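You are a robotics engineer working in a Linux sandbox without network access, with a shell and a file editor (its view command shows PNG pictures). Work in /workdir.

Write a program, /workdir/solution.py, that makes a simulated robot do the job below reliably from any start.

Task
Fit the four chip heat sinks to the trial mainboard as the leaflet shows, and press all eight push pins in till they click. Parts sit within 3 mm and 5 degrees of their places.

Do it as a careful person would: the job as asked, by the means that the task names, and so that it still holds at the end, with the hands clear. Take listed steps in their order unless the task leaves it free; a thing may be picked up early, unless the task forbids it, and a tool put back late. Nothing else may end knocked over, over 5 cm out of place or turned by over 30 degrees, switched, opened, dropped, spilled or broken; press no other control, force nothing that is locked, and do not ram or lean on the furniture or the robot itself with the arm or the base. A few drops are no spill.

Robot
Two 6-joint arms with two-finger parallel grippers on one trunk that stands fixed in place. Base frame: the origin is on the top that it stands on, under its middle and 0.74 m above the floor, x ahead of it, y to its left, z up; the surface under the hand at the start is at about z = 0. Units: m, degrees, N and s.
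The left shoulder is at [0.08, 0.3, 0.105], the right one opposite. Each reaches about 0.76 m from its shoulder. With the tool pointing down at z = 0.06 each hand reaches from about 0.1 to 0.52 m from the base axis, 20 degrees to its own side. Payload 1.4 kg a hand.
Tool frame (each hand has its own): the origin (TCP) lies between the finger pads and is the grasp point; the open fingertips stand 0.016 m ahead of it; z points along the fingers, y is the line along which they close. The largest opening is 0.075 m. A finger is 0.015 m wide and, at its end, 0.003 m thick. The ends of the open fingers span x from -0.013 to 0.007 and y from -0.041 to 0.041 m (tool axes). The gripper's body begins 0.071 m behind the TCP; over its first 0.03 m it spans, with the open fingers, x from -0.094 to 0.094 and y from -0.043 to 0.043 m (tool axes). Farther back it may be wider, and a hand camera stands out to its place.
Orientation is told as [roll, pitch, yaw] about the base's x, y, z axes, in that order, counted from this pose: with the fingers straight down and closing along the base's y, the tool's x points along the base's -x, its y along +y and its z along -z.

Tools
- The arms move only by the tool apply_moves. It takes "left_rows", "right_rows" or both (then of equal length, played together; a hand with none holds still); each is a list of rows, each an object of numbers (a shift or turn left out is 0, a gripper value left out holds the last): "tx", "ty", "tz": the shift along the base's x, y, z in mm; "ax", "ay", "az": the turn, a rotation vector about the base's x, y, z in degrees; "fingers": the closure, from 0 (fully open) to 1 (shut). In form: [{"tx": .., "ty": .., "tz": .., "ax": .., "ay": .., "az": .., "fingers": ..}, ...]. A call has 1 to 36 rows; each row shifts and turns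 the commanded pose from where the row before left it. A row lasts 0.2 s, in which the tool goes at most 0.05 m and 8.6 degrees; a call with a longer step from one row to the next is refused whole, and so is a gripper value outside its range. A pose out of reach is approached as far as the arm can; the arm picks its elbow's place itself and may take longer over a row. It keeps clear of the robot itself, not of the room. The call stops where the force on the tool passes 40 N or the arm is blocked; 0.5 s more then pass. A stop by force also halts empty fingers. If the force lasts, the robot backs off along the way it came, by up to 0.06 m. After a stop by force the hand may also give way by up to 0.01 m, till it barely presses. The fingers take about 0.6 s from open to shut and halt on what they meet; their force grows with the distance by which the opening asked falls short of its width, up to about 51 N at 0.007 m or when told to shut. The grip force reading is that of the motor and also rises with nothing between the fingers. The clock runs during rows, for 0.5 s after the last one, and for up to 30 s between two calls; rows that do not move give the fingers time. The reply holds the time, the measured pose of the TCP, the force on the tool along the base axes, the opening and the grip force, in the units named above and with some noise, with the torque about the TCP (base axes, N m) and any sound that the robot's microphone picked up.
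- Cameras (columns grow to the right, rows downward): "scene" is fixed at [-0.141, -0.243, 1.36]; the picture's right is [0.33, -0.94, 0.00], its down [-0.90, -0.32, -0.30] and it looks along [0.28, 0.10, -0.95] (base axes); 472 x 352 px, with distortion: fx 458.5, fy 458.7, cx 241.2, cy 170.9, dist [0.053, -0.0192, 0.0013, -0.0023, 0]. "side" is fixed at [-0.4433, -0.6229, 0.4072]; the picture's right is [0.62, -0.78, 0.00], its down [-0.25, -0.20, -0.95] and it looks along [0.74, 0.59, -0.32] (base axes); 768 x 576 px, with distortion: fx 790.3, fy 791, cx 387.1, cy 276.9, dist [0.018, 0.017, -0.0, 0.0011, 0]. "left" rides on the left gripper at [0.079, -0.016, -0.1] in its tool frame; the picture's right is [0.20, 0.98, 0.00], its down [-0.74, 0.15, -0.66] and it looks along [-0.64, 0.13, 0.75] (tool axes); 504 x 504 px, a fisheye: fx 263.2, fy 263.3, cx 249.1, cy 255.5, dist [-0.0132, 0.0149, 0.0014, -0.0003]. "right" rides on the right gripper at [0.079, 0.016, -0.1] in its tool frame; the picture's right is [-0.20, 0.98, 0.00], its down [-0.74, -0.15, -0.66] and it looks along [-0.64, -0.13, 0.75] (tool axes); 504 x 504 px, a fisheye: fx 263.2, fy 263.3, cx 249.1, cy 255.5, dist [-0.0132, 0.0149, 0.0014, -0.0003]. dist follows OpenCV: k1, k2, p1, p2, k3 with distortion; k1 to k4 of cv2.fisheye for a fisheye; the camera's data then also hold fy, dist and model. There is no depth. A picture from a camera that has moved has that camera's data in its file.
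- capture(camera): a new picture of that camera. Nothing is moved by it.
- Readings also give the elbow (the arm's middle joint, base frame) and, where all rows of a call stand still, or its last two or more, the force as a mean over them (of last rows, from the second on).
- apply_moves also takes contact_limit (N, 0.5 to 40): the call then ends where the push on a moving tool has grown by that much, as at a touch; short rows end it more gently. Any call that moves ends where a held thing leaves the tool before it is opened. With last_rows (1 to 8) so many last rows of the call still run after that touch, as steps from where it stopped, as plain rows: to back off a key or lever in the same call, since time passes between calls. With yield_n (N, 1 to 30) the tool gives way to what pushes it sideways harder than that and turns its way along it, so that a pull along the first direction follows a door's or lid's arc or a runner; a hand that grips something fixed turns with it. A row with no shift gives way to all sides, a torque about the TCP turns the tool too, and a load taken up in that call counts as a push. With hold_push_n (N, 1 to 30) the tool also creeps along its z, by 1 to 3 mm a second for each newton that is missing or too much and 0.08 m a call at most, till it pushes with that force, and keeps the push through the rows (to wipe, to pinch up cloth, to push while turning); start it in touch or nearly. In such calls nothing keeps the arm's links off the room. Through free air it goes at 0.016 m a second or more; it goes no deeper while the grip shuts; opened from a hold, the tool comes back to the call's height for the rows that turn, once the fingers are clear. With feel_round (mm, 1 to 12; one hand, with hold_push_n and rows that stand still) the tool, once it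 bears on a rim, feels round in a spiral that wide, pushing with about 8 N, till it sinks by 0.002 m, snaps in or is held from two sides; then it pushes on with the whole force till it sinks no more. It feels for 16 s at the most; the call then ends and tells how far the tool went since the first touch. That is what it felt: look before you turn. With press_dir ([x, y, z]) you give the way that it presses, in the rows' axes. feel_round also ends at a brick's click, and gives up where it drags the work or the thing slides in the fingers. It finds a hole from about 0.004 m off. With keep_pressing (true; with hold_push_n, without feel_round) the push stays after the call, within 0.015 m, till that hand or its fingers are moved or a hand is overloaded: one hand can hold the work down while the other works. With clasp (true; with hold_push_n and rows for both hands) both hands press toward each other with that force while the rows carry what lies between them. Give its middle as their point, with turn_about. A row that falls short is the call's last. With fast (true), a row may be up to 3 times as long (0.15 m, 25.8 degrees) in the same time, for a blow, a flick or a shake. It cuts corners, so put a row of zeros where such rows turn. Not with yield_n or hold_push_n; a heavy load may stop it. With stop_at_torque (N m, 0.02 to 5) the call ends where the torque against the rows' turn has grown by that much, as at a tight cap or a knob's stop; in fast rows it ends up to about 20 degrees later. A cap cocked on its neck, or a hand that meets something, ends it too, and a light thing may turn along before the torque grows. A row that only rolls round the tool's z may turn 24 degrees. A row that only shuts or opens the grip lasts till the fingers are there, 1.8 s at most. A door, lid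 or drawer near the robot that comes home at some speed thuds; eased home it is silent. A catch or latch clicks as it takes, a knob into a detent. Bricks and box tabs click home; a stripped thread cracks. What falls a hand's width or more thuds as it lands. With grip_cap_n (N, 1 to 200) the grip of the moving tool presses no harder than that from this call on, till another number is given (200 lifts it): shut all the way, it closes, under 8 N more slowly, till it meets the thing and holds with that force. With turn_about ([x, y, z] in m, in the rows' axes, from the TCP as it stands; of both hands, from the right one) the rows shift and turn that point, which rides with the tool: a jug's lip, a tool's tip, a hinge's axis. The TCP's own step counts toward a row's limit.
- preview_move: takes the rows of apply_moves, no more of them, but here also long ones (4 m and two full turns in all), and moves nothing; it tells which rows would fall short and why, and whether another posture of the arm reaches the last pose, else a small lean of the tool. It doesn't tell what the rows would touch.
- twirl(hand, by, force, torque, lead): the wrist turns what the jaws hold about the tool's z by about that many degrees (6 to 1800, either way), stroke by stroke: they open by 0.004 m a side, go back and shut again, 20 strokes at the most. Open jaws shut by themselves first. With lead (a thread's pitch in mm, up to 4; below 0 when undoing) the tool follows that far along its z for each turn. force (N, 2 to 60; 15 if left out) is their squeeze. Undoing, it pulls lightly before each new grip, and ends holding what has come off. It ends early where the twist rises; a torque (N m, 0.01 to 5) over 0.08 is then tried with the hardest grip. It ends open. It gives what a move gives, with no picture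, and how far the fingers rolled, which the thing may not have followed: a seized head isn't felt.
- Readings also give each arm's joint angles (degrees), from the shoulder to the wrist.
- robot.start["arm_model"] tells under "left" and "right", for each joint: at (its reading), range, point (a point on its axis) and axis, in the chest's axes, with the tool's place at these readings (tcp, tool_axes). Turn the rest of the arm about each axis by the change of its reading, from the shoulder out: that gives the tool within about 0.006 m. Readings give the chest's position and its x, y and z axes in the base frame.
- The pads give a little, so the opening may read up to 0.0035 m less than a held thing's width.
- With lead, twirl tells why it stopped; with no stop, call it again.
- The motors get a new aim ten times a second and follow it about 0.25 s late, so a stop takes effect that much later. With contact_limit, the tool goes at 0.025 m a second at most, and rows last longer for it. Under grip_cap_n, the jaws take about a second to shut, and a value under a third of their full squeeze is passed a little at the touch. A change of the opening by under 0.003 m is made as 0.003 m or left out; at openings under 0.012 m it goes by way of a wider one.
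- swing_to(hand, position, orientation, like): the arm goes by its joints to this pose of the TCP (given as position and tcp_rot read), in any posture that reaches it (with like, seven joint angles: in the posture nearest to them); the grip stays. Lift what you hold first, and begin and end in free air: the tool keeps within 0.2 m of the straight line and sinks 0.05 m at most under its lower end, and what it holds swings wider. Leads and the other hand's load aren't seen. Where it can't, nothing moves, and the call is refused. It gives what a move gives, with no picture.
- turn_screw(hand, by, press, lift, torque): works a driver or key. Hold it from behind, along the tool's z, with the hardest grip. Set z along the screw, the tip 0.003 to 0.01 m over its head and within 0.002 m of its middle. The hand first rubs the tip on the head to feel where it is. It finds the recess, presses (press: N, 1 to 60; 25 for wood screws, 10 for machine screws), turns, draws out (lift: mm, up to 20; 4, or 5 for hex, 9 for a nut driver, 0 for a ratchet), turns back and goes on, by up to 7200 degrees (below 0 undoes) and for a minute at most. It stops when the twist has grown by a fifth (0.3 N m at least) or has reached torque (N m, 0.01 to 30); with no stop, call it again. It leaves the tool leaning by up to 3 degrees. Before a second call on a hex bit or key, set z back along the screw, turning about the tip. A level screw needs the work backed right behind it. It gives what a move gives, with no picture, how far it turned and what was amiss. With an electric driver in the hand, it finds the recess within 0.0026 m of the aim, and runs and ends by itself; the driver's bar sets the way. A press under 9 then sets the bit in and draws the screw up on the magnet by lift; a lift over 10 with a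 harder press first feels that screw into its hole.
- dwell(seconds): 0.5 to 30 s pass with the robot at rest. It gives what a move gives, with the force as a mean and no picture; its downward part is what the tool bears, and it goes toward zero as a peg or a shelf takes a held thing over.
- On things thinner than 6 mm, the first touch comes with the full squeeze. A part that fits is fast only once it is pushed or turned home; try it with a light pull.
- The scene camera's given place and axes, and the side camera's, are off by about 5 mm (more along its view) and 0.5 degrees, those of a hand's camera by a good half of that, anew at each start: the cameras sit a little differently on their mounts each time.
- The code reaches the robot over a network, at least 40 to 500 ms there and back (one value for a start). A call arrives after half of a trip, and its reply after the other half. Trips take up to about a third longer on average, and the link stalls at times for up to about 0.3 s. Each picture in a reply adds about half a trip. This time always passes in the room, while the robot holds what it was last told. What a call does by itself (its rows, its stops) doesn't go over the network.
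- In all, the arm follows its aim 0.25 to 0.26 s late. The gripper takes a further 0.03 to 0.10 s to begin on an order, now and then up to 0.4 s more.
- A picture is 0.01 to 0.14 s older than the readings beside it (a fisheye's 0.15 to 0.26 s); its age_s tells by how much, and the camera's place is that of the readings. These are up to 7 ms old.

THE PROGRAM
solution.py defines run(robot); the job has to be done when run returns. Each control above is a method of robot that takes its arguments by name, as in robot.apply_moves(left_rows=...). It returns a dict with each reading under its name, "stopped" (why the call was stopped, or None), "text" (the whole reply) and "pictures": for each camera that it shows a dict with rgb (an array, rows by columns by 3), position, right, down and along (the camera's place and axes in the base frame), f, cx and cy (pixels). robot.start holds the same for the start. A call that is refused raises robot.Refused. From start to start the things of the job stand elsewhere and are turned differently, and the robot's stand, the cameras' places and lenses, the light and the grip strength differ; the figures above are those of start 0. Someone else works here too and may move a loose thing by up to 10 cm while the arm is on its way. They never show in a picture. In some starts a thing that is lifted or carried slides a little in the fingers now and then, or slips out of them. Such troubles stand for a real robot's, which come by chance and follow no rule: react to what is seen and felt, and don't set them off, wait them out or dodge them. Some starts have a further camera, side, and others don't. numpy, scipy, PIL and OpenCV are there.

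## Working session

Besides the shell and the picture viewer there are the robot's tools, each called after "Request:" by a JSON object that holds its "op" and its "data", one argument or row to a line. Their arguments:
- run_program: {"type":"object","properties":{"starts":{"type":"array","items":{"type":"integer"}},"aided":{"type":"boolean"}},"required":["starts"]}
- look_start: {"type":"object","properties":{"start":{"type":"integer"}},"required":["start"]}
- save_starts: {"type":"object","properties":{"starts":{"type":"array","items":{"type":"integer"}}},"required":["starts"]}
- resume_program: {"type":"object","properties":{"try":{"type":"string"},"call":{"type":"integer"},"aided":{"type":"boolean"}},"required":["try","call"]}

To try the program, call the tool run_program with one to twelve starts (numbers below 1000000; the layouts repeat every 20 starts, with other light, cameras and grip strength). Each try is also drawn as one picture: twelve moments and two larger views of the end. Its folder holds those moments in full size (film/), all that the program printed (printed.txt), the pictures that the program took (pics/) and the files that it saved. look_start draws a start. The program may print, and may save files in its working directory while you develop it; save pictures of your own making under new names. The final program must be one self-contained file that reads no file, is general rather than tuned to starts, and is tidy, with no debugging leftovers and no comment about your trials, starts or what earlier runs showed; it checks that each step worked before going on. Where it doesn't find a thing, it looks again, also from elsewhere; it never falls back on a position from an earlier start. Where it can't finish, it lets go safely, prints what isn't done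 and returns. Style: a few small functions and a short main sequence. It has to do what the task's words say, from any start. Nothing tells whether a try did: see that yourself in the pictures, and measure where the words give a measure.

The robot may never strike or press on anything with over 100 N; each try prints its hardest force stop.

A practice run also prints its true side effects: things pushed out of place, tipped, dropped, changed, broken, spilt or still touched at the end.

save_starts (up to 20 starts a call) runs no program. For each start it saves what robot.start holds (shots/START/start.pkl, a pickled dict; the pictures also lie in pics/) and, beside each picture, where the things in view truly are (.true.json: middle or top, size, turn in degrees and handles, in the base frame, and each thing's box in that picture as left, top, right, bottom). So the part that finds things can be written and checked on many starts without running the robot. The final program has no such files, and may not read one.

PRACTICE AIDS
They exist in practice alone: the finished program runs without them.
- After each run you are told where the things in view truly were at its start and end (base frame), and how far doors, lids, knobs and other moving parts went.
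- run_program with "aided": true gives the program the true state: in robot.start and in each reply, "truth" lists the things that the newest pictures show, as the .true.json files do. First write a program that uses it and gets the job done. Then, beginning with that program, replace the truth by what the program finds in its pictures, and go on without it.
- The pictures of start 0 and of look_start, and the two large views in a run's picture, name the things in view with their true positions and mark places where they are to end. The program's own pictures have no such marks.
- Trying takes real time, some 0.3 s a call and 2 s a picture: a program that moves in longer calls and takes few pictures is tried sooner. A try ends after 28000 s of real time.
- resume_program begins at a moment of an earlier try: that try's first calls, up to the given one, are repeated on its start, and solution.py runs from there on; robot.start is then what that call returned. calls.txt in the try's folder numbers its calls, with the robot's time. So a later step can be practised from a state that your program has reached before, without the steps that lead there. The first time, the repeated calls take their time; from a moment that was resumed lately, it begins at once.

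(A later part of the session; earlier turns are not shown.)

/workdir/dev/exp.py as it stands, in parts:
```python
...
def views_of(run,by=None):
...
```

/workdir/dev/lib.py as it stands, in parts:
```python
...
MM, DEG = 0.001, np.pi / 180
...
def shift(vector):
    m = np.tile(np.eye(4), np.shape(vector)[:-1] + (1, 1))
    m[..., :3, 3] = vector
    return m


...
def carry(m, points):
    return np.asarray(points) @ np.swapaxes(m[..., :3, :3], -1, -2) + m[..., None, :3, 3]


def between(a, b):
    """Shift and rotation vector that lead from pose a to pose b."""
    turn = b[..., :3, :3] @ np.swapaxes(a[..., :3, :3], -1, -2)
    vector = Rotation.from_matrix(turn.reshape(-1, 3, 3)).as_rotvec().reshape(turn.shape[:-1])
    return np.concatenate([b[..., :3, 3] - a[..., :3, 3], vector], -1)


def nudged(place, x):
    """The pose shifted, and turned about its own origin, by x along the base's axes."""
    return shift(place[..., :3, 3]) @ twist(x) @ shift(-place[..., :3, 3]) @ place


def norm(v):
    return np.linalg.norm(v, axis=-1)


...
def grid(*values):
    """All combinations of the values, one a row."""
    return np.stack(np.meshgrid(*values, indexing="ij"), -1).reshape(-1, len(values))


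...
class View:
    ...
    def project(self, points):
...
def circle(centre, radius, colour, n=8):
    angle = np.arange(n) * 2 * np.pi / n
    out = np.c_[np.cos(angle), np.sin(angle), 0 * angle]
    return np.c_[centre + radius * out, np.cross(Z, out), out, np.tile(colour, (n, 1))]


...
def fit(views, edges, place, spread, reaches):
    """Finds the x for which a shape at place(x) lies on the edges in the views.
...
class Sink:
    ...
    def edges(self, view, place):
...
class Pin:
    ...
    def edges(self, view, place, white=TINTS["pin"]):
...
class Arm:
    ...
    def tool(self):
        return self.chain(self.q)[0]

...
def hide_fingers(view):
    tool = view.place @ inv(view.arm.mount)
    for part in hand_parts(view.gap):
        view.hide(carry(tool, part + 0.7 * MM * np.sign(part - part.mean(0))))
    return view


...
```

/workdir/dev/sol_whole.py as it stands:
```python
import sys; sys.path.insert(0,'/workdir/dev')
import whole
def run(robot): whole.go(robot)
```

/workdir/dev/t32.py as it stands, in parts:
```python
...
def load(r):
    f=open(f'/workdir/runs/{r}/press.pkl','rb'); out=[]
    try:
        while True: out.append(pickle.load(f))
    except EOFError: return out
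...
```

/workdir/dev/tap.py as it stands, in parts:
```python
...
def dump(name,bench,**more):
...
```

View /tmp/m.png

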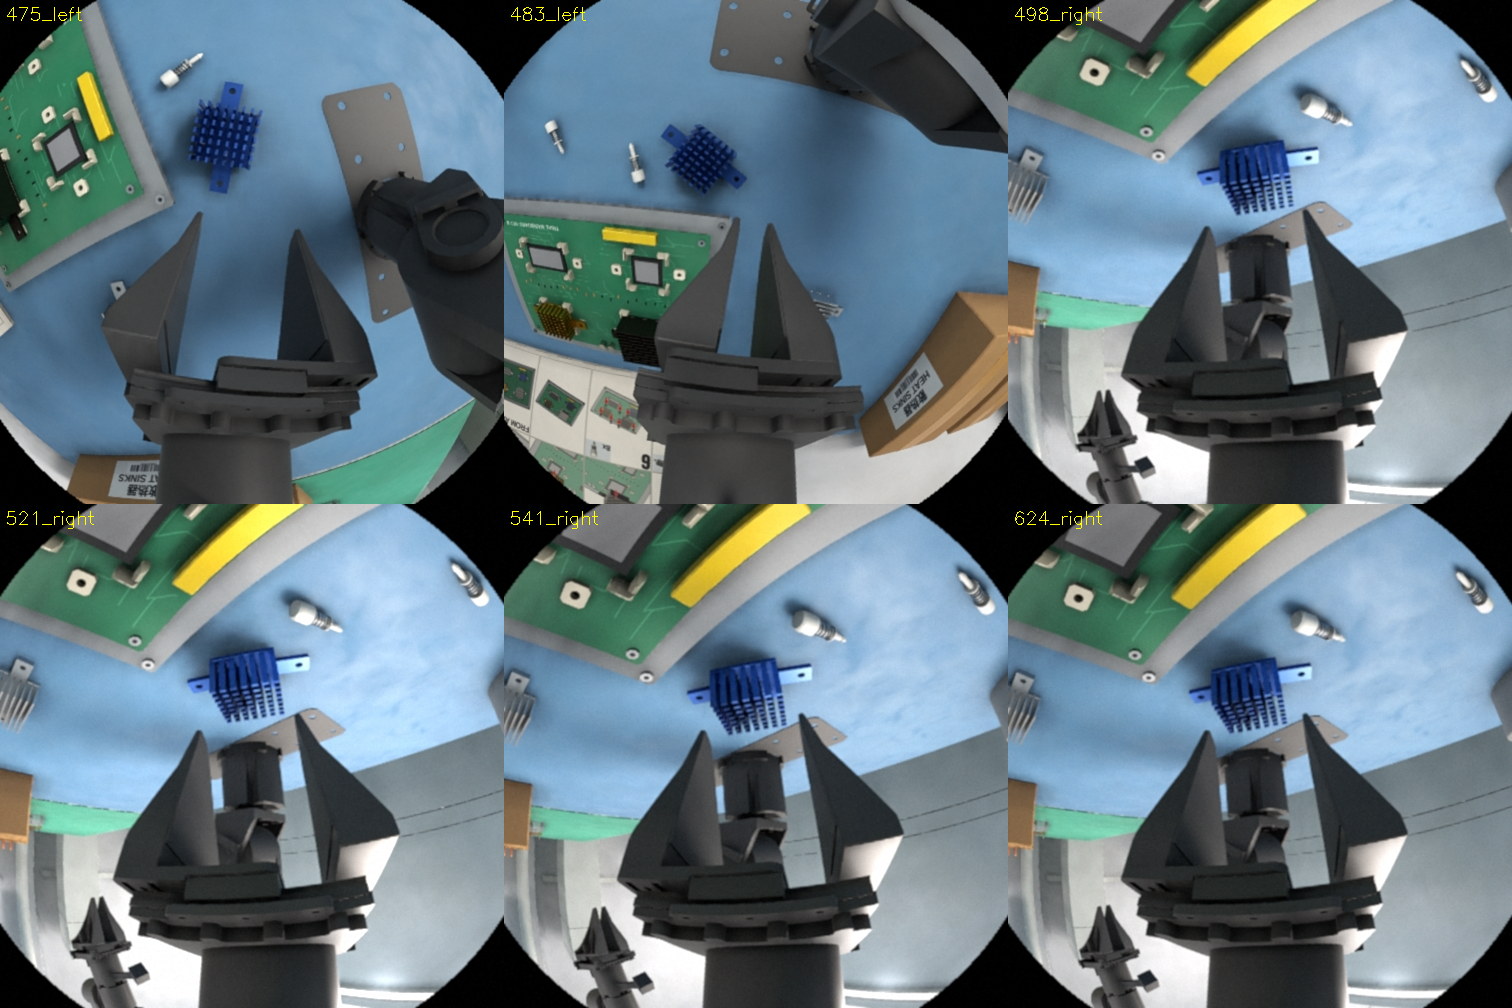

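```bash
cd /workdir; cp dev/sol_whole.py solution.py; cat dev/exp.py | head -80; cat dev/cs.sh
```

```text
import sys; sys.path+=['/workdir/dev','/workdir']
from lib import *; from tap import *
def fresh(b):
    for a in b.arms: a.load=getattr(a,'load',None)
    for t in b.things:
        if t.kind!='pin': t.__dict__.update(Sink(t.kind,t.place).__dict__|{k:v for k,v in t.__dict__.items() if k in ('done',)})
    return b
def resume(robot,f):
    robot=Tap(robot); d=load(f); b=fresh(d['bench']); b.robot=robot
    for a in b.arms: a.robot=robot
    return robot,b,d
def tr(robot,name,near):
    c=[x for x in robot.last if name in x['name']]
    if not c: return None
    x=min(c,key=lambda x:norm(np.array(x['centre'])-near)); return x['centre'],x['yaw'],x['tilt']
import copy, glob, json, lib
REC=[]
def record(b,robot):
    """Notes what was known at each look, so that the views can be made again offline."""
    look=Arm.look
    def noted(arm):
        v=look(arm); f=sys._getframe(1)
        names=[]
        while f and len(names)<3: names.append(f.f_code.co_name); f=f.f_back
        thing=sys._getframe(1).f_locals.get('thing')
        r=dict(n=robot.n,by=names,lens={k:x for k,x in v.lens.items() if k!='rgb'},place=v.place,gap=v.gap,hand=arm.hand,mount=arm.mount,tool=arm.tool,q=arm.q,
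               load=copy.copy(arm.load),thing=copy.copy(thing),things=[copy.copy(t) for t in b.things],board=b.board,truth=robot.__dict__.get('last'))
        pickle.dump(r,open('rec.pkl','ab')); return v
    Arm.look=noted
class FakeArm: pass
def views_of(run,by=None):
    casts={'left':[],'right':[]}; rs=[]; f=open(run+'/rec.pkl','rb')
    try:
        while True: rs.append(pickle.load(f))
    except EOFError: pass
    fs=sorted(glob.glob(run+'/pics/*_left.png')+glob.glob(run+'/pics/*_right.png'),key=lambda s:int(s.split('/')[-1].split('_')[0]))[-len(rs):]
    for r,name in zip(rs,fs):
        if by and not set(by.split())&set(r['by']): continue
        assert r['hand'] in name
        v=View(dict(r['lens'],rgb=cv2.imread(name)[...,::-1].copy()),casts[r['hand']],r['place']); v.gap=r['gap']; v.arm=a=FakeArm(); v.r=r; v.name=name
        a.mount,a.tool,a.hand,a.load,a.gap=r['mount'],r['tool'],r['hand'],r['load'],r['gap']
        yield v
def true_alpha(robot,a):
    c=tr(robot,'pin',a.tool[:3,3]); al=np.radians(np.arange(-10,100,0.5)); e=abs(np.arccos(-(a.tool@spin(np.outer(al,Y)))[:,2,2])/DEG-c[2])
    return [round(x/DEG) for k,x in enumerate(al[1:-1],1) if e[k]<min(e[k-1],e[k+1])]
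def words(r): return [l for l in r['text'].split('\n') if l and not any(l.startswith(a) for a in ('left_','right_','chest','clock')) and 'joints allow' not in l]
#!/bin/bash
# very compact: only the lines that show something unusual
r=$1; shift
for s in "$@"; do echo "=== $s"; python /workdir/dev/cl.py ${r}_start$s | cut -c1-${W:-200} | awk 'NR==1 || /TROUBLE|search|cut short|Trace|Error|board!/ || / m-/ || / m0\./ || (/ins / && (!/\*$/ || gsub(/\|/,"|")>2)) || (/seat/ && (gsub(/\|/,"|")>1 || !/ok/)) {print}' | uniq | head -${N:-30}; echo "picks: $(grep -c '^pick' /workdir/runs/${r}_start$s/log.txt) sinks: $(grep -c '^seat' /workdir/runs/${r}_start$s/log.txt) inserts: $(grep -c '^insert' /workdir/runs/${r}_start$s/log.txt)"; done
```

Request:
{"op": "run_program", "data": {
  "starts": [107,106,108,109],
  "aided": true
}}

```text
start 107: the program ran to its end; ended at 1493 s after 850 calls; force stops 0; side effects: none; picture: runs/082_start107/film.png
truly, at the start (base frame, m): chip heat sink middle [0.372, 0.296, 0.013], turned 70.0 degrees; chip heat sink middle [0.273, 0.45, 0.009], turned 172.0 degrees; chip heat sink middle [0.17, 0.261, 0.012], turned 58.0 degrees; chip heat sink middle [0.292, 0.318, 0.008], turned 79.0 degrees; push pin middle [0.403, 0.094, 0.011], turned 161.0 degrees; push pin middle [0.171, 0.152, 0.004], turned 125.0 degrees; push pin middle [0.149, -0.248, 0.004], turned -107.0 degrees; push pin middle [0.324, -0.044, 0.007], turned -114.0 degrees; push pin middle [0.361, -0.285, 0.004], turned -43.0 degrees; push pin middle [0.147, -0.076, 0.004], turned -88.0 degrees; push pin middle [0.387, -0.143, 0.004], turned -127.0 degrees; push pin middle [0.114, -0.146, 0.004], turned -133.0 degrees; carton middle [0.43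, -0.405, 0.045], turned 0.0 degrees; trial mainboard leaflet middle [0.55, 0.062, 0.133], turned -87.0 degrees; carton middle [0.43, 0.625, 0.045], turned 0.0 degrees
truly, at the end (base frame, m): chip heat sink middle [0.35, 0.158, 0.026], turned 90.0 degrees; chip heat sink middle [0.352, 0.04, 0.022], turned 90.0 degrees; chip heat sink middle [0.268, 0.164, 0.025], turned -90.0 degrees; chip heat sink middle [0.27, 0.046, 0.021], turned -90.0 degrees; push pin middle [0.341, 0.196, 0.021], turned 75.0 degrees; push pin middle [0.266, 0.195, 0.021], turned 60.0 degrees; push pin middle [0.27, 0.004, 0.021], turned 158.0 degrees; push pin middle [0.27, 0.133, 0.021], turned -165.0 degrees; push pin middle [0.359, 0.12, 0.021], turned -76.0 degrees; push pin middle [0.356, 0.073, 0.021], turned 149.0 degrees; push pin middle [0.27, 0.088, 0.021], turned 149.0 degrees; push pin middle [0.348, 0.007, 0.021], turned -134.0 degrees; carton middle [0.43, 0.625, 0.045], turned 0.0 degrees; carton middle [0.43, -0.405, 0.045], turned 0.0 degrees; carton middle [0.43, 0.855, 0.045], turned 0.0 degrees
0 troubles; All four sinks are seated and all eight pins have clicked.

start 106: the program ran to its end; ended at 1607 s after 914 calls; force stops 0; side effects: none; picture: runs/082_start106/film.png
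truly, at the start (base frame, m): chip heat sink middle [0.123, 0.435, 0.013], turned 131.0 degrees; chip heat sink middle [0.353, 0.571, 0.009], turned -85.0 degrees; chip heat sink middle [0.277, 0.459, 0.012], turned 117.0 degrees; chip heat sink middle [0.185, 0.226, 0.008], turned -111.0 degrees; push pin middle [0.117, -0.025, 0.004], turned 28.0 degrees; push pin middle [0.179, 0.001, 0.004], turned 158.0 degrees; push pin middle [0.563, 0.073, 0.004], turned -10.0 degrees; push pin middle [0.244, 0.176, 0.004], turned -23.0 degrees; push pin middle [0.439, -0.09, 0.004], turned 158.0 degrees; push pin middle [0.357, 0.075, 0.005], turned 41.0 degrees; push pin middle [0.252, 0.04, 0.004], turned 26.0 degrees; push pin middle [0.381, 0.013, 0.004], turned 80.0 degrees; carton middle [0.48, -0.255, 0.045], turned 0.0 degrees; trial mainboard leaflet middle [0.587, 0.364, 0.133], turned -80.0 degrees
truly, at the end (base frame, m): chip heat sink middle [0.4, 0.308, 0.026], turned 90.0 degrees; chip heat sink middle [0.402, 0.19, 0.022], turned -90.0 degrees; chip heat sink middle [0.318, 0.314, 0.025], turned 90.0 degrees; chip heat sink middle [0.32, 0.196, 0.021], turned -90.0 degrees; push pin middle [0.316, 0.345, 0.022], turned 81.0 degrees; push pin middle [0.32, 0.283, 0.021], turned 165.0 degrees; push pin middle [0.398, 0.157, 0.021], turned -75.0 degrees; push pin middle [0.409, 0.27, 0.021], turned 134.0 degrees; push pin middle [0.406, 0.223, 0.021], turned 74.0 degrees; push pin middle [0.32, 0.154, 0.021], turned -164.0 degrees; push pin middle [0.391, 0.346, 0.021], turned 135.0 degrees; push pin middle [0.32, 0.238, 0.021], turned 96.0 degrees; carton middle [0.48, 0.775, 0.045], turned 0.0 degrees
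1 troubles; All four sinks are seated and all eight pins have clicked.

start 108: the program ran to its end; ended at 1603 s after 853 calls; force stops 0; side effects: none; picture: runs/082_start108/film.png
truly, at the start (base frame, m): chip heat sink middle [0.165, 0.216, 0.013], turned 109.0 degrees; chip heat sink middle [0.481, 0.31, 0.009], turned -52.0 degrees; chip heat sink middle [0.397, 0.141, 0.012], turned -156.0 degrees; chip heat sink middle [0.343, 0.242, 0.008], turned -135.0 degrees; push pin middle [0.372, 0.044, 0.015], turned 147.0 degrees; push pin middle [0.474, -0.251, 0.004], turned 48.0 degrees; push pin middle [0.227, -0.219, 0.004], turned -21.0 degrees; push pin middle [0.174, -0.391, 0.004], turned 23.0 degrees; push pin middle [0.505, -0.072, 0.004], turned -19.0 degrees; push pin middle [0.198, -0.099, 0.004], turned -105.0 degrees; push pin middle [0.484, -0.205, 0.004], turned 9.0 degrees; push pin middle [0.452, -0.374, 0.004], turned -47.0 degrees; carton middle [0.48, 0.475, 0.045], turned 0.0 degrees; carton middle [0.48, -0.555, 0.045], turned 0.0 degrees; trial mainboard leaflet middle [0.631, -0.038, 0.133], turned -89.0 degrees; carton middle [0.48, 0.705, 0.045], turned 0.0 degrees
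truly, at the end (base frame, m): chip heat sink middle [0.4, 0.008, 0.026], turned 90.0 degrees; chip heat sink middle [0.402, -0.11, 0.022], turned -90.0 degrees; chip heat sink middle [0.318, 0.014, 0.025], turned -90.0 degrees; chip heat sink middle [0.32, -0.104, 0.021], turned 90.0 degrees; push pin middle [0.409, -0.03, 0.021], turned -166.0 degrees; push pin middle [0.406, -0.077, 0.021], turned 107.0 degrees; push pin middle [0.32, -0.017, 0.021], turned -68.0 degrees; push pin middle [0.32, -0.062, 0.021], turned 105.0 degrees; push pin middle [0.32, -0.146, 0.021], turned 82.0 degrees; push pin middle [0.391, 0.046, 0.021], turned 158.0 degrees; push pin middle [0.316, 0.045, 0.021], turned 157.0 degrees; push pin middle [0.398, -0.143, 0.021], turned -135.0 degrees; carton middle [0.48, -0.555, 0.045], turned 0.0 degrees; carton middle [0.48, 0.475, 0.045], turned 0.0 degrees; carton middle [0.48, 0.705, 0.045], turned 0.0 degrees; fin pack middle [0.285, 0.925, 0.01], turned -90.0 degrees
0 troubles; All four sinks are seated and all eight pins have clicked.

start 109: the program ran to its end; ended at 1659 s after 926 calls; force stops 0; side effects: none; picture: runs/082_start109/film.png
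truly, at the start (base frame, m): chip heat sink middle [0.439, 0.178, 0.013], turned -44.0 degrees; chip heat sink middle [0.212, 0.334, 0.009], turned 43.0 degrees; chip heat sink middle [0.565, 0.359, 0.012], turned 135.0 degrees; chip heat sink middle [0.317, 0.216, 0.008], turned 34.0 degrees; push pin middle [0.481, -0.092, 0.004], turned -17.0 degrees; push pin middle [0.183, -0.328, 0.004], turned 96.0 degrees; push pin middle [0.259, -0.142, 0.004], turned 33.0 degrees; push pin middle [0.444, -0.214, 0.004], turned 142.0 degrees; push pin middle [0.213, -0.276, 0.004], turned -97.0 degrees; push pin middle [0.256, -0.397, 0.004], turned 125.0 degrees; push pin middle [0.302, -0.158, 0.004], turned -54.0 degrees; push pin middle [0.436, -0.142, 0.007], turned -58.0 degrees; carton middle [0.48, -0.505, 0.045], turned 0.0 degrees; carton middle [0.48, 0.525, 0.045], turned 0.0 degrees; trial mainboard leaflet middle [0.62, -0.06, 0.133], turned -93.0 degrees
truly, at the end (base frame, m): chip heat sink middle [0.4, 0.058, 0.026], turned -90.0 degrees; chip heat sink middle [0.402, -0.06, 0.022], turned -90.0 degrees; chip heat sink middle [0.318, 0.064, 0.025], turned 90.0 degrees; chip heat sink middle [0.32, -0.054, 0.021], turned -90.0 degrees; push pin middle [0.32, 0.033, 0.021], turned -58.0 degrees; push pin middle [0.316, 0.095, 0.021], turned 157.0 degrees; push pin middle [0.406, -0.027, 0.021], turned 90.0 degrees; push pin middle [0.32, -0.012, 0.021], turned 90.0 degrees; push pin middle [0.409, 0.02, 0.021], turned -75.0 degrees; push pin middle [0.32, -0.096, 0.021], turned -157.0 degrees; push pin middle [0.398, -0.093, 0.021], turned -77.0 degrees; push pin middle [0.391, 0.096, 0.021], turned 75.0 degrees; carton middle [0.48, 0.525, 0.045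], turned 0.0 degrees; carton middle [0.48, -0.505, 0.045], turned 0.0 degrees; carton middle [0.48, 0.755, 0.045], turned 0.0 degrees
4 troubles; All four sinks are seated and all eight pins have clicked.
```

```bash
cd /workdir; dev/cs.sh 082 107 106 108 109; grep -n -A12 'fit_sink blue' runs/082_start107/log.txt | cut -c1-200; cat runs/081_start107/calls.txt | awk '{d=$2-p; p=$2; if (d>20) print $0, d}'
```

```text
=== 107

 pick pin l #620 m0.1 @398,86,14 s1.00/0.91 d-1.0,0.4,2.3 d-1.2,0.5,1.7 d-1.1,0.4,1.7 h30:1.3,14.2 SET m3.6 @135,-0 d-0.9,0.6,2.4 d-1.1,0.4,2.2 d-1.3,0.3,2.0
  ins m1.6 @-40,33 |9.7 8.2/12N |9.7~4 8.2/12N |4.7 2.9 0.4/11N -3.6/16N*
picks: 17 sinks: 4 inserts: 8
=== 106

 pick black l #18 m2.0 @124,438,0 s0.90/0.77 h49:-1.1,20.5 seat m1.8 ih0.73(-0.3,-0.6,0°) |L2.0 ih0.73(-0.0,0.0,-0°) |L-1.6 ok0.73(0.2,-0.1,-0.4,0°)
  ins m2.6 @31,96 |10.3 |9.9 9.6/12N |5.5 3.1 -1.1*
TROUBLE the pin part is no longer where it was
search ['pin'] [0.19 0.02 0.01] Fpi:0.83
 pick pin r #136 m0.5 @352,68,8 s0.97/0.67 h8:-2.9,14.8 SET m3.3 @205,-35
 pick pin l #716 m0.4 @381,4,6 s0.73/0.86 d-0.5,0.7,1.6 h30:0.8,12.2 SET m3.6 @205,-35
picks: 20 sinks: 5 inserts: 8
=== 108

 pick gold l #42 m2.5 @478,310,1 A4 s0.82/0.73 d-1.7,-0.7,-0.2 h39:1.7,22.4 seat m2.5 ih0.92(-0.2,-0.6,-0°) |L1.9 ih0.92(-0.1,0.1,0°) |L-1.7 ok0.66(0.6,-0.3,0.2,0°)
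  ins m2.6 @31,96 |9.7 8.3/12N |9.5 8.2/13N |7.7~5 3.2 -2.6/12N*
picks: 17 sinks: 4 inserts: 8
=== 109

 pick gold l #198 m1.8 @210,336,-1 s0.71/0.79 d0.5,-0.0,-3.0 h39:2.1,19.3 seat m3.3 ih0.75(-0.6,-4.4,-6°) |L3.7 ih0.71(0.7,-1.3,-0°) |L3.9 ih0.75(-0.0,-0.2,-0°) |L3.8 ih0.75(-0.2,0.8,-0°) |L3.8 ih0.75
TROUBLE the gold sink does not go down between its guides
TROUBLE something is in the way of the gold part
search ['gold'] [ 0.1 -0.07 0.02] Fgo:0.69
picks: 16 sinks: 5 inserts: 8
72:== fit_sink blue call 291 cpu 64
73-  barred 1.634
74-  barred 1.618
75-pick blue left 174 2.264 [164.99 264.87  -1.  ]
76-  spot 0.88 0.807 [-0.27  0.71  0.46 -0.12 -0.07 -0.39]
77-  down [-0.86 -0.4  -1.96] [-1.5, 0.2, 0.3]
78-  held 0.035 [-3.27  0.   19.88]
79-set down 2.516 [100.  70.   0.]
80-  down [-0.04 -0.09 -0.28] [-1.9, 1.2, 3.4]
81-anchor True [ 0.1 -0.1  2.   0.   0.   0. ]
82-pick blue right 42 2.516 [99.72 70.21 -0.09]
83-  spot 0.859 0.352 [-0.63  1.44  0.23  0.01 -0.02 -0.01]
84-  down [ 0.41  0.12 -1.14] [-0.9, -0.4, 1.2]
278 573.1 s apply_moves 31.4
```

```bash
cd /workdir; grep -n -A75 'fit_sink gold' runs/082_start109/log.txt | cut -c1-170 | head -90
```

```text
47:== fit_sink gold call 236 cpu 56
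48-pick gold left 198 1.83 [210.47 336.43  -0.51]
49-  spot 0.71 0.79 [0.97 2.6  0.81 0.09 0.08 0.18]
50-  down [ 0.52 -0.03 -2.99] [-1.9, 1.6, 2.7]
51-  held 0.039 [ 2.08 -0.   19.29]
52-seat [  3.3 -99. ]
53-  in hand 0.75 [-0.63 -0.05 -4.38 -0.23 -6.39  0.36]
54-  board 0.991 [ 0.2  -1.   -0.88 -0.04  0.17 -0.11]
55-  lined True [-0.22  0.21  7.18]
56-  lowered [-1.14 -0.82  3.74] [1.9, -1.2, 10.8]
57-  in hand 0.708 [ 0.7  -0.38 -1.34 -0.3  -0.25  0.36]
58-  board 1.0 [ 0.24 -1.44 -0.28  0.02  0.12 -0.09]
59-  lined True [-0.12 -0.1   7.87]
60-  lowered [-0.78 -0.82  3.93] [-1.5, 2.4, 10.5]
61-  in hand 0.75 [-0.03 -0.07 -0.18  0.02 -0.03  0.14]
62-  board 1.0 [ 0.18 -1.51  0.09 -0.02  0.13 -0.06]
63-  lined True [-0.02  0.09  7.16]
64-  lowered [-1.13 -0.54  3.78] [-2.2, 2.7, 8.5]
65-  in hand 0.75 [-0.24  0.13  0.83  0.02 -0.15  0.06]
66-  board 1.0 [ 0.39 -1.06 -0.03 -0.    0.2  -0.11]
67-  lined True [-0.32 -0.16  7.48]
68-  lowered [-1.67 -1.04  3.76] [1.4, -2.0, 9.7]
69-  in hand 0.75 [-0.14  0.03  0.2   0.03 -0.06  0.  ]
70-  board 1.0 [ 0.34 -1.49  0.06  0.01  0.22 -0.08]
71-  lined True [-0.04  0.11  6.95]
72-  lowered [ 0.08 -0.9   3.15] [-0.5, 1.8, 8.9]
73-  in hand 0.735 [ 1.13 -0.04  2.63  0.08 -0.75 -0.08]
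74-  board 1.0 [ 0.41 -1.83 -0.45  0.01  0.2  -0.07]
75-  lined True [0.07 0.41 7.87]
76-  lowered [-0.87 -0.89  4.14] [1.4, -0.7, 10.5]
77-  in hand 0.714 [ 0.08 -0.06 -0.06  0.03 -0.14  0.14]
78-  board 1.0 [ 0.55 -1.55  0.17  0.02  0.12 -0.04]
79-  lined False [-0.73  0.83  6.82]
80-  lowered [-1.4  -0.15  3.98] [2.2, -0.1, 11.5]
81-TROUBLE the gold sink does not go down between its guides
82-== stand_back call 320 cpu 61
83-set down 3.7 [205. -35.   0.]
84-  down [-0.76 -0.33  6.69] [-0.4, -1.8, 7.8]
85-  down [-0.9  -0.5   6.61] [-0.9, 1.0, 7.0]
86-  down [-0.4  -0.93  6.15] [-0.3, 1.7, 8.0]
87-TROUBLE something is in the way of the gold part
88-== stand_back call 336 cpu 62
89-set down 3.21 [170. 105.   0.]
90-  down [ 0.4  -0.14  7.64] [0.0, 0.0, 9.5]
91-  down [ 0.29 -0.43  7.09] [0.1, 2.9, 12.5]
92-  down [ 0.05 -1.57  6.42] [0.1, 3.2, 12.8]
93-TROUBLE something is in the way of the gold part
94-== stand_back call 352 cpu 63
95-set down 3.7 [100. -70.   0.]
96-  down [-0.48 -0.68  7.05] [-0.5, -1.5, 8.0]
97-  down [-0.58 -1.15  6.47] [-0.8, -1.5, 8.0]
98-  down [-0.55 -2.03  6.19] [-0.5, -0.1, 8.1]
99-TROUBLE something is in the way of the gold part
100-== stand_back call 370 cpu 63
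101-anchor True [-0.3  -1.1  -1.8  -0.29  0.08  0.  ]
102-search ['gold'] [ 0.1  -0.07  0.02]
103-anchor True [ 0.  -0.3 -2.   0.   0.   0. ]
104-found gold 0.686 [100.05 -73.44   2.85] [0. 0. 1.]
105-== clear_board call 389 cpu 65
106-== fit_sink black call 389 cpu 65
107:== fit_sink gold call 389 cpu 65
108-pick gold left 198 2.991 [100.05 -73.44   1.5 ]
109-  spot 0.935 0.795 [-0.04 -1.15 -0.6   0.01 -0.   -0.25]
110-  down [-0.13  0.25 -2.19] [-0.2, -0.7, 1.8]
111-  held 0.039 [ 1.02 -0.   19.76]
112-seat [  3.3 -99. ]
113-  in hand 0.745 [ 0.4  -0.15 -1.67 -0.06  0.01 -0.18]
114-  board 1.0 [-0.39 -1.1  -0.24 -0.1   0.14 -0.08]
115-  lined True [-0.24 -0.01  6.83]
116-  lowered [-1.18  0.37 -2.57] [2.9, -2.5, 8.9]
117-  board 1.0 [-0.45 -0.63 -0.98  0.03  0.22 -0.02]
118-  seated 0.694 [-0.24 -0.73  0.14  0.29 -0.06 -0.87]
119-== fit_sink blue call 416 cpu 67
120-pick blue left 36 2.651 [565.24 364.16  -1.27]
121-  spot 0.793 0.528 [ 0.44  0.39  1.   -0.02 -0.16 -0.11]
122-  down [-2.    0.   -2.57] [-3.0, -0.6, 1.4]
123-  held 0.035 [ 0.48  0.   20.44]
124-seat [  2.03 -99.  ]
125-  in hand 0.846 [ 1.01 -0.2   0.22 -0.24  2.18  0.12]
126-  board 0.806 [-1.04 -0.12  0.19  0.04  0.06  0.04]
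127-  lined True [0.14 0.24 7.44]
128-  lowered [-1.77 -0.85 -1.11] [1.0, -2.0, 9.4]
129-  board 0.923 [-1.43 -0.34  0.05  0.05  0.02  0.07]
130-  seated 0.721 [ 0.72 -0.04  0.39  0.27 -0.11  0.32]
131-== fit_sink silver call 441 cpu 68
132-pick silver left 192 3.427 [316.03 219.57   1.73]
133-  spot 0.822 0.57 [ 0.92  0.86 -1.53 -0.13 -0.04 -0.25]
134-  down [-0.33  0.02 -1.93] [0.3, 1.0, 2.1]
135-  held 0.033 [ 0.75  0.   19.5 ]
136-seat [  3.7 -99. ]
```

```bash
cd /workdir; cat dev/vis.py | head -60; grep -ln "measure_sink" dev/t*.py; ls runs | grep -c start; du -sh runs; df -h /workdir | tail -1; ls runs/*/rec.pkl | wc -l
```

```text
import cv2, numpy as np
from kin import *
def project(p,X,C=None):
    C=campose(p) if C is None else C
    c=(np.asarray(X,float)-C[:3,3])@C[:3,:3]
    x,y,z=c[...,0],c[...,1],c[...,2]; k=p['dist']
    if p['model']=='fisheye':
        r=np.hypot(x,y)+1e-12; t=np.arctan2(r,z); t2=t*t
        s=t*(1+t2*(k[0]+t2*(k[1]+t2*(k[2]+t2*k[3]))))/r; u,v=x*s,y*s
    else:
        x,y=x/z,y/z; r2=x*x+y*y; s=1+r2*(k[0]+r2*(k[1]+r2*k[4]))
        u=x*s+2*k[2]*x*y+k[3]*(r2+2*x*x); v=y*s+k[2]*(r2+2*y*y)+2*k[3]*x*y
    return np.stack([p['f']*u+p['cx'],p['fy']*v+p['cy']],-1)
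def rays(p,uv,C=None):
    C=campose(p) if C is None else C
    uv=np.asarray(uv,float); x=(uv[...,0]-p['cx'])/p['f']; y=(uv[...,1]-p['cy'])/p['fy']; k=p['dist']
    if p['model']=='fisheye':
        r=np.hypot(x,y)+1e-12; t=r.copy()
        for _ in range(8):
            t2=t*t; t=r/(1+t2*(k[0]+t2*(k[1]+t2*(k[2]+t2*k[3]))))
        d=np.stack([x/r*np.sin(t),y/r*np.sin(t),np.cos(t)],-1)
    else:
        K=np.array([[p['f'],0,p['cx']],[0,p['fy'],p['cy']],[0,0,1]])
        n=cv2.undistortPoints(uv.reshape(-1,1,2),K,np.array(k)).reshape(uv.shape)
        d=np.concatenate([n,np.ones_like(n[...,:1])],-1); d/=np.linalg.norm(d,axis=-1,keepdims=True)
    return d@C[:3,:3].T
def onplane(p,uv,z,C=None):
    C=campose(p) if C is None else C
    d=rays(p,uv,C); return C[:3,3]+d*((z-C[2,3])/d[...,2])[...,None]
def ortho(p,x0,x1,y0,y1,z,res,C=None,interp=cv2.INTER_CUBIC):
    # rows: x from x1 down to x0; cols: y from y1 down to y0
    xs=np.arange(x1,x0,-res); ys=np.arange(y1,y0,-res)
    X,Y=np.meshgrid(xs,ys,indexing='ij')
    uv=project(p,np.stack([X,Y,np.full_like(X,z)],-1),C).astype(np.float32)
    return cv2.remap(p['rgb'],uv[...,0],uv[...,1],interp)
def bgr(a): return np.ascontiguousarray(a[...,::-1])
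def edge_find(img,uv,n,reach):
    """img: float channel, high inside. returns offset along n, strength"""
    s=np.arange(-reach-1,reach+1.01,0.5,dtype=np.float32)
    t=np.stack([-n[:,1],n[:,0]],1)
    prof=0
    for k in (-1,0,1):
        g=((uv+k*t)[:,None]+s[None,:,None]*n[:,None]).astype(np.float32)
        prof=prof+cv2.remap(img,g[...,0],g[...,1],cv2.INTER_CUBIC)/3
    d=(prof[:,:-2]-prof[:,2:]); s=s[1:-1]
    k=np.clip(d.argmax(1),1,len(s)-2); i=np.arange(len(k))
    a,b,c=d[i,k-1],d[i,k],d[i,k+1]
    ok=(b>=a)&(b>=c)
    return s[k]+0.5*np.clip(0.5*(a-c)/np.minimum(a-2*b+c,-1e-6),-1,1), b*ok
def rect(cx,cy,w,h,z,n=12,m=0.9):
    t=np.linspace(-m,m,n); P=[];N=[]
    for a in (-1,1):
        P+= [np.c_[np.full(n,cx+a*w/2),cy+t*h/2],np.c_[cx+t*w/2,np.full(n,cy+a*h/2)]]; N+=[np.tile([a,0],(n,1)),np.tile([0,a],(n,1))]
    P=np.concatenate(P);N=np.concatenate(N)
    return np.c_[P,np.full(len(P),z)],np.c_[N,np.zeros(len(N))]
def normals(p,X,N,C):
    uv=project(p,X,C); t=project(p,X+np.cross([0,0,1],N)*1e-4,C)-uv; o=project(p,X+N*1e-4,C)-uv
    n=np.stack([t[:,1],-t[:,0]],1); n/=np.linalg.norm(n,axis=1)[:,None]; n*=np.sign((n*o).sum(1))[:,None]
    return uv,n
dev/t10.py
dev/t37.py
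165
6.6G	runs
/dev/vda        252G  8.2G   73G  11% /
92
```

```bash
cd /workdir; cat dev/t37.py; cat > dev/t61.py <<'EOF'
import sys; sys.path+=['/workdir/dev']
from exp import *
def draw(v,rows,place,col,im,k=3,off=(0,0)):
    for u in v.project(carry(place,rows[:,:3])): cv2.circle(im,tuple(((u-off+0.5)*k).round().astype(int).tolist()),2,col,-1)
vs=[v for v in views_of('runs/082_start109','measure_sink') if v.arm.load.kind=='gold']
ims=[]
for v in (vs[0],vs[-1]):
    hide_fingers(v); a=v.arm; before=a.load.held
    slid=[-3*MM,0,3*MM]; spread=np.r_[1.5 * MM, 0.3 * MM, 1.2 * MM, 0.5 * DEG, 1.2 * DEG, 0.5 * DEG]
    fits=[]
    for g in nudged(before, grid(slid, [0], slid, [0], [-7 * DEG, 0, 7 * DEG], [0])):
        x,share,_=fit([v],a.load.edges,lambda x:a.tool@nudged(g,x),spread,(7,5,3,2,2))
        d=between(before,nudged(g,x)); fits.append((share-0.025*min(4,norm(d/spread)),share,d/np.repeat([MM,DEG],3),nudged(g,x)))
    fits.sort(key=lambda f:-f[0])
    for f in fits[::2]: print(round(f[0],2),round(f[1],2),f[2])
    print([t for t in v.r['truth'] if 'sink' in t['name'] and norm(np.array(t['centre'])-a.tool[:3,3])<0.05], (a.tool@before@shift(9*MM*Z))[:3,3], (a.tool@fits[0][3]@shift(9*MM*Z))[:3,3])
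    im=cv2.resize(cv2.imread(v.name)[130:330,140:390],None,fx=3,fy=3,interpolation=cv2.INTER_CUBIC)
    draw(v,a.load.edges(v,a.tool@before),a.tool@before,(0,255,0),im,3,(140,130)); draw(v,a.load.edges(v,a.tool@fits[0][3]),a.tool@fits[0][3],(255,0,255),im,3,(140,130)); ims.append(im)
cv2.imwrite('/tmp/m.png',np.hstack(ims))
EOF
python dev/t61.py
```

```text
import sys; sys.path+=['/workdir/dev','/workdir']
from whole import *; from t1 import *
def firsts(runs):
    for r in runs:
        prev=None
        for v in views_of('/workdir/runs/'+r):
            if 'measure_sink' in v.r['by'] and prev and 'look_at' in prev: yield r,hide_fingers(v)
            prev=v.r['by']
spread=np.r_[1.5*MM,0.3*MM,1.2*MM,0.5*DEG,1.2*DEG,0.5*DEG]
if __name__=='__main__':
  runs=[d.split('/')[1] for a in sys.argv[1:] for d in sorted(glob.glob(f'runs/{a}*'))]; n=0; keep=[]
  for r,v in firsts(runs):
    L,tool=v.r['load'],v.r['tool']; fits=[]; n+=1
    for g in nudged(L.held,grid([-3*MM,0,3*MM],[0],[-3*MM,0,3*MM],[0],[-7*DEG,0,7*DEG],[0])):
        x,share,_=fit([v],L.edges,lambda x:tool@nudged(g,x),spread,(7,5,3,2,2)); c=between(L.held,nudged(g,x))
        fits.append((share-0.025*min(norm(c/spread),4),share,c/np.repeat([MM,DEG],3)))
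    best=max(fits,key=lambda f:f[0]); mid=fits[13]; f=lambda t:f"{t[1]:.2f} {t[2][[0,2,4]].round(1)}"
    if abs(best[2][2])>1.6 or abs(best[2][4])>2.5: print(r[4:],v.r['n'],L.kind,'best',f(best),'mid',f(mid),'near',f(max((t for t in fits if abs(t[2][2])<1.6 and abs(t[2][4])<2.5),key=lambda t:t[0],default=mid)))
  print(n)
0.65 0.75 [-0.62 -0.04 -4.44 -0.19 -6.43  0.33]
0.65 0.75 [-0.68  0.03 -3.76 -0.16 -5.78  0.3 ]
0.57 0.61 [ 0.01  0.12 -1.58  0.04  1.03 -0.3 ]
0.52 0.62 [-1.2   0.19 -2.33  0.1  -4.5   0.17]
0.5 0.6 [ 2.66  0.    0.58  0.12  8.12 -0.44]
0.48 0.54 [ 0.59 -0.03 -2.72 -0.02  0.7  -0.32]
0.47 0.57 [ 3.16 -0.12 -0.18  0.11  8.46 -0.48]
0.47 0.5 [-1.15  0.27  0.3   0.19  0.68 -0.12]
0.45 0.51 [-0.26  0.26  0.87  0.08  2.78 -0.16]
0.39 0.49 [ 1.52  0.22  2.09  0.08  7.24 -0.28]
0.3 0.4 [ 3.45  0.06 -3.48 -0.15 -5.36  0.52]
0.22 0.32 [ 1.7   0.15  3.15 -0.46 -3.78  1.38]
0.1 0.2 [ 4.48  0.06  2.93 -0.25  2.05  0.69]
0.04 0.14 [ 2.44  0.09  3.26 -0.48 -3.81  1.07]
[{'name': 'chip heat sink', 'centre': [0.402, -0.056, 0.056], 'size': [0.078, 0.04, 0.018], 'yaw': -90.0, 'tilt': 0, 'foot_top_z': [0.047, 0.065]}] [ 0.4  -0.06  0.05] [ 0.4  -0.05  0.06]
0.73 0.77 [ 0.39 -0.14 -1.71 -0.06 -0.05 -0.2 ]
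0.62 0.67 [-0.2  -0.09 -2.02  0.   -1.63 -0.15]
0.62 0.72 [-1.32 -0.14 -4.12 -0.14 -6.47  0.14]
0.61 0.67 [ 0.03 -0.16 -2.55  0.02 -1.6  -0.22]
0.59 0.65 [ 0.19 -0.2  -2.7  -0.1  -1.43 -0.15]
0.52 0.62 [-1.91  0.18 -1.37  0.08 -5.06  0.13]
0.46 0.56 [ 0.76  0.03  2.62  0.01  7.31 -0.31]
0.44 0.54 [ 1.48 -0.06  2.03 -0.03  7.51 -0.32]
0.43 0.53 [ 1.72 -0.14  1.3   0.    7.86 -0.47]
0.41 0.51 [ 0.48  0.13  2.91  0.    7.02 -0.36]
0.32 0.42 [ 4.09  0.08 -3.82 -0.05 -6.76  0.29]
0.28 0.38 [ 0.52 -0.13  2.22 -0.06  8.64 -0.26]
0.18 0.28 [ 1.63 -0.11  3.54 -0.34 -5.72  0.56]
0.12 0.22 [-3.99 -0.44 -3.33 -0.39  4.88 -0.66]
[{'name': 'chip heat sink', 'centre': [0.401, -0.059, 0.056], 'size': [0.078, 0.04, 0.018], 'yaw': -90.0, 'tilt': 0, 'foot_top_z': [0.047, 0.065]}] [ 0.4  -0.06  0.05] [ 0.4  -0.06  0.06]
```

View /tmp/m.png

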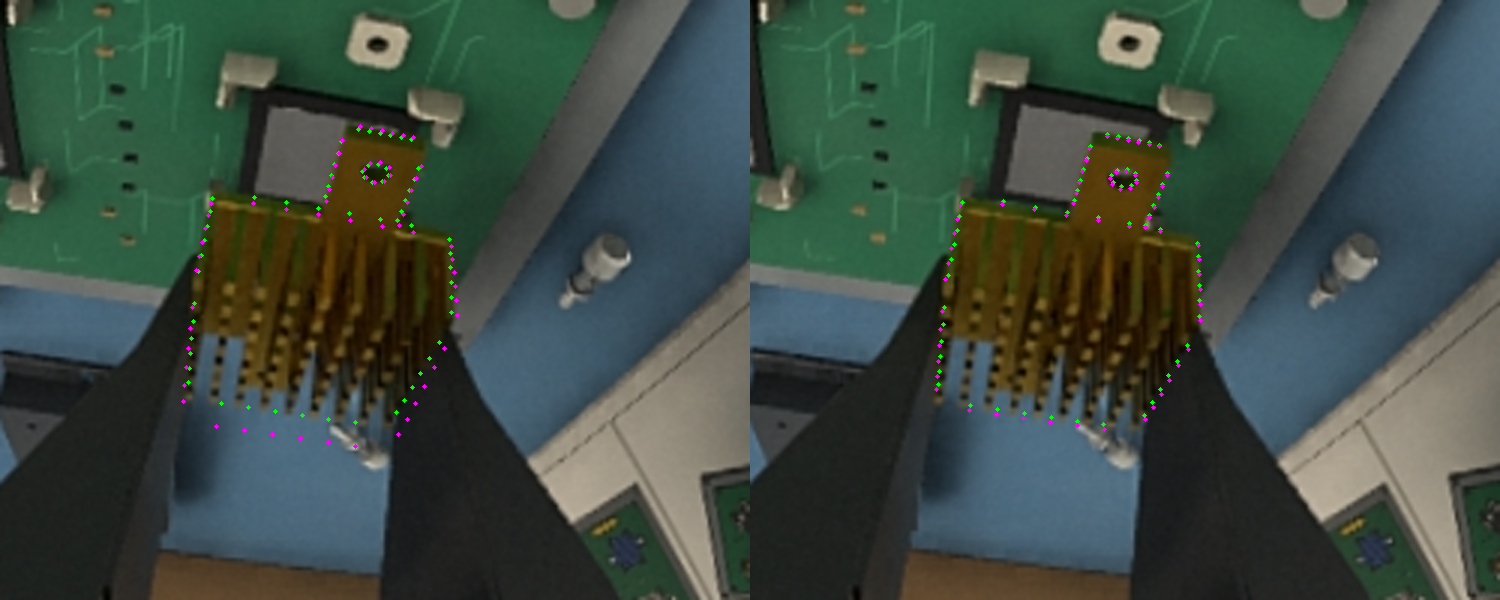

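```bash
cd /workdir; cat > dev/t62.py <<'EOF'
import sys; sys.path+=['/workdir/dev','/workdir']
from exp import *
import os
spread=np.r_[1.5*MM,0.3*MM,1.2*MM,0.5*DEG,1.2*DEG,0.5*DEG]
runs=sorted(os.path.dirname(f) for f in glob.glob('runs/*/rec.pkl'))[int(sys.argv[1])::2]; out=[]
for r in runs:
    try: vs=list(views_of(r,'measure_sink look_at'))
    except Exception as e: print(r,repr(e)[:60]); continue
    prev=None
    for v in vs:
        first=prev and 'look_at' in prev; prev=v.r['by']
        if 'measure_sink' not in prev or not v.r['truth']: continue
        L,tool=v.r['load'],v.r['tool']
        c=[t for t in v.r['truth'] if 'sink' in t['name'] and norm(np.array(t['centre'])-(tool@L.held)[:3,3])<0.025]
        if not c: continue
        hide_fingers(v); v.rgb=v.rgb.astype(np.float16); v.lens.pop('rgb'); v.r={}; 
        out.append(dict(run=r,name=v.name,first=bool(first),view=v,kind=L.kind,held=L.held,tool=tool,truth=c[0])); v.arm=None
pickle.dump(out,open(f'/tmp/ih{sys.argv[1]}.pkl','wb')); print(len(out))
EOF
(python dev/t62.py 0 & python dev/t62.py 1; wait) 2>&1 | tail -20; ls -la /tmp/ih*.pkl
```

```text
216
182
-rw-r--r-- 1 agent agent 384357698 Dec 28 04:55 /tmp/ih0.pkl
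-rw-r--r-- 1 agent agent 323857096 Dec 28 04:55 /tmp/ih1.pkl
```

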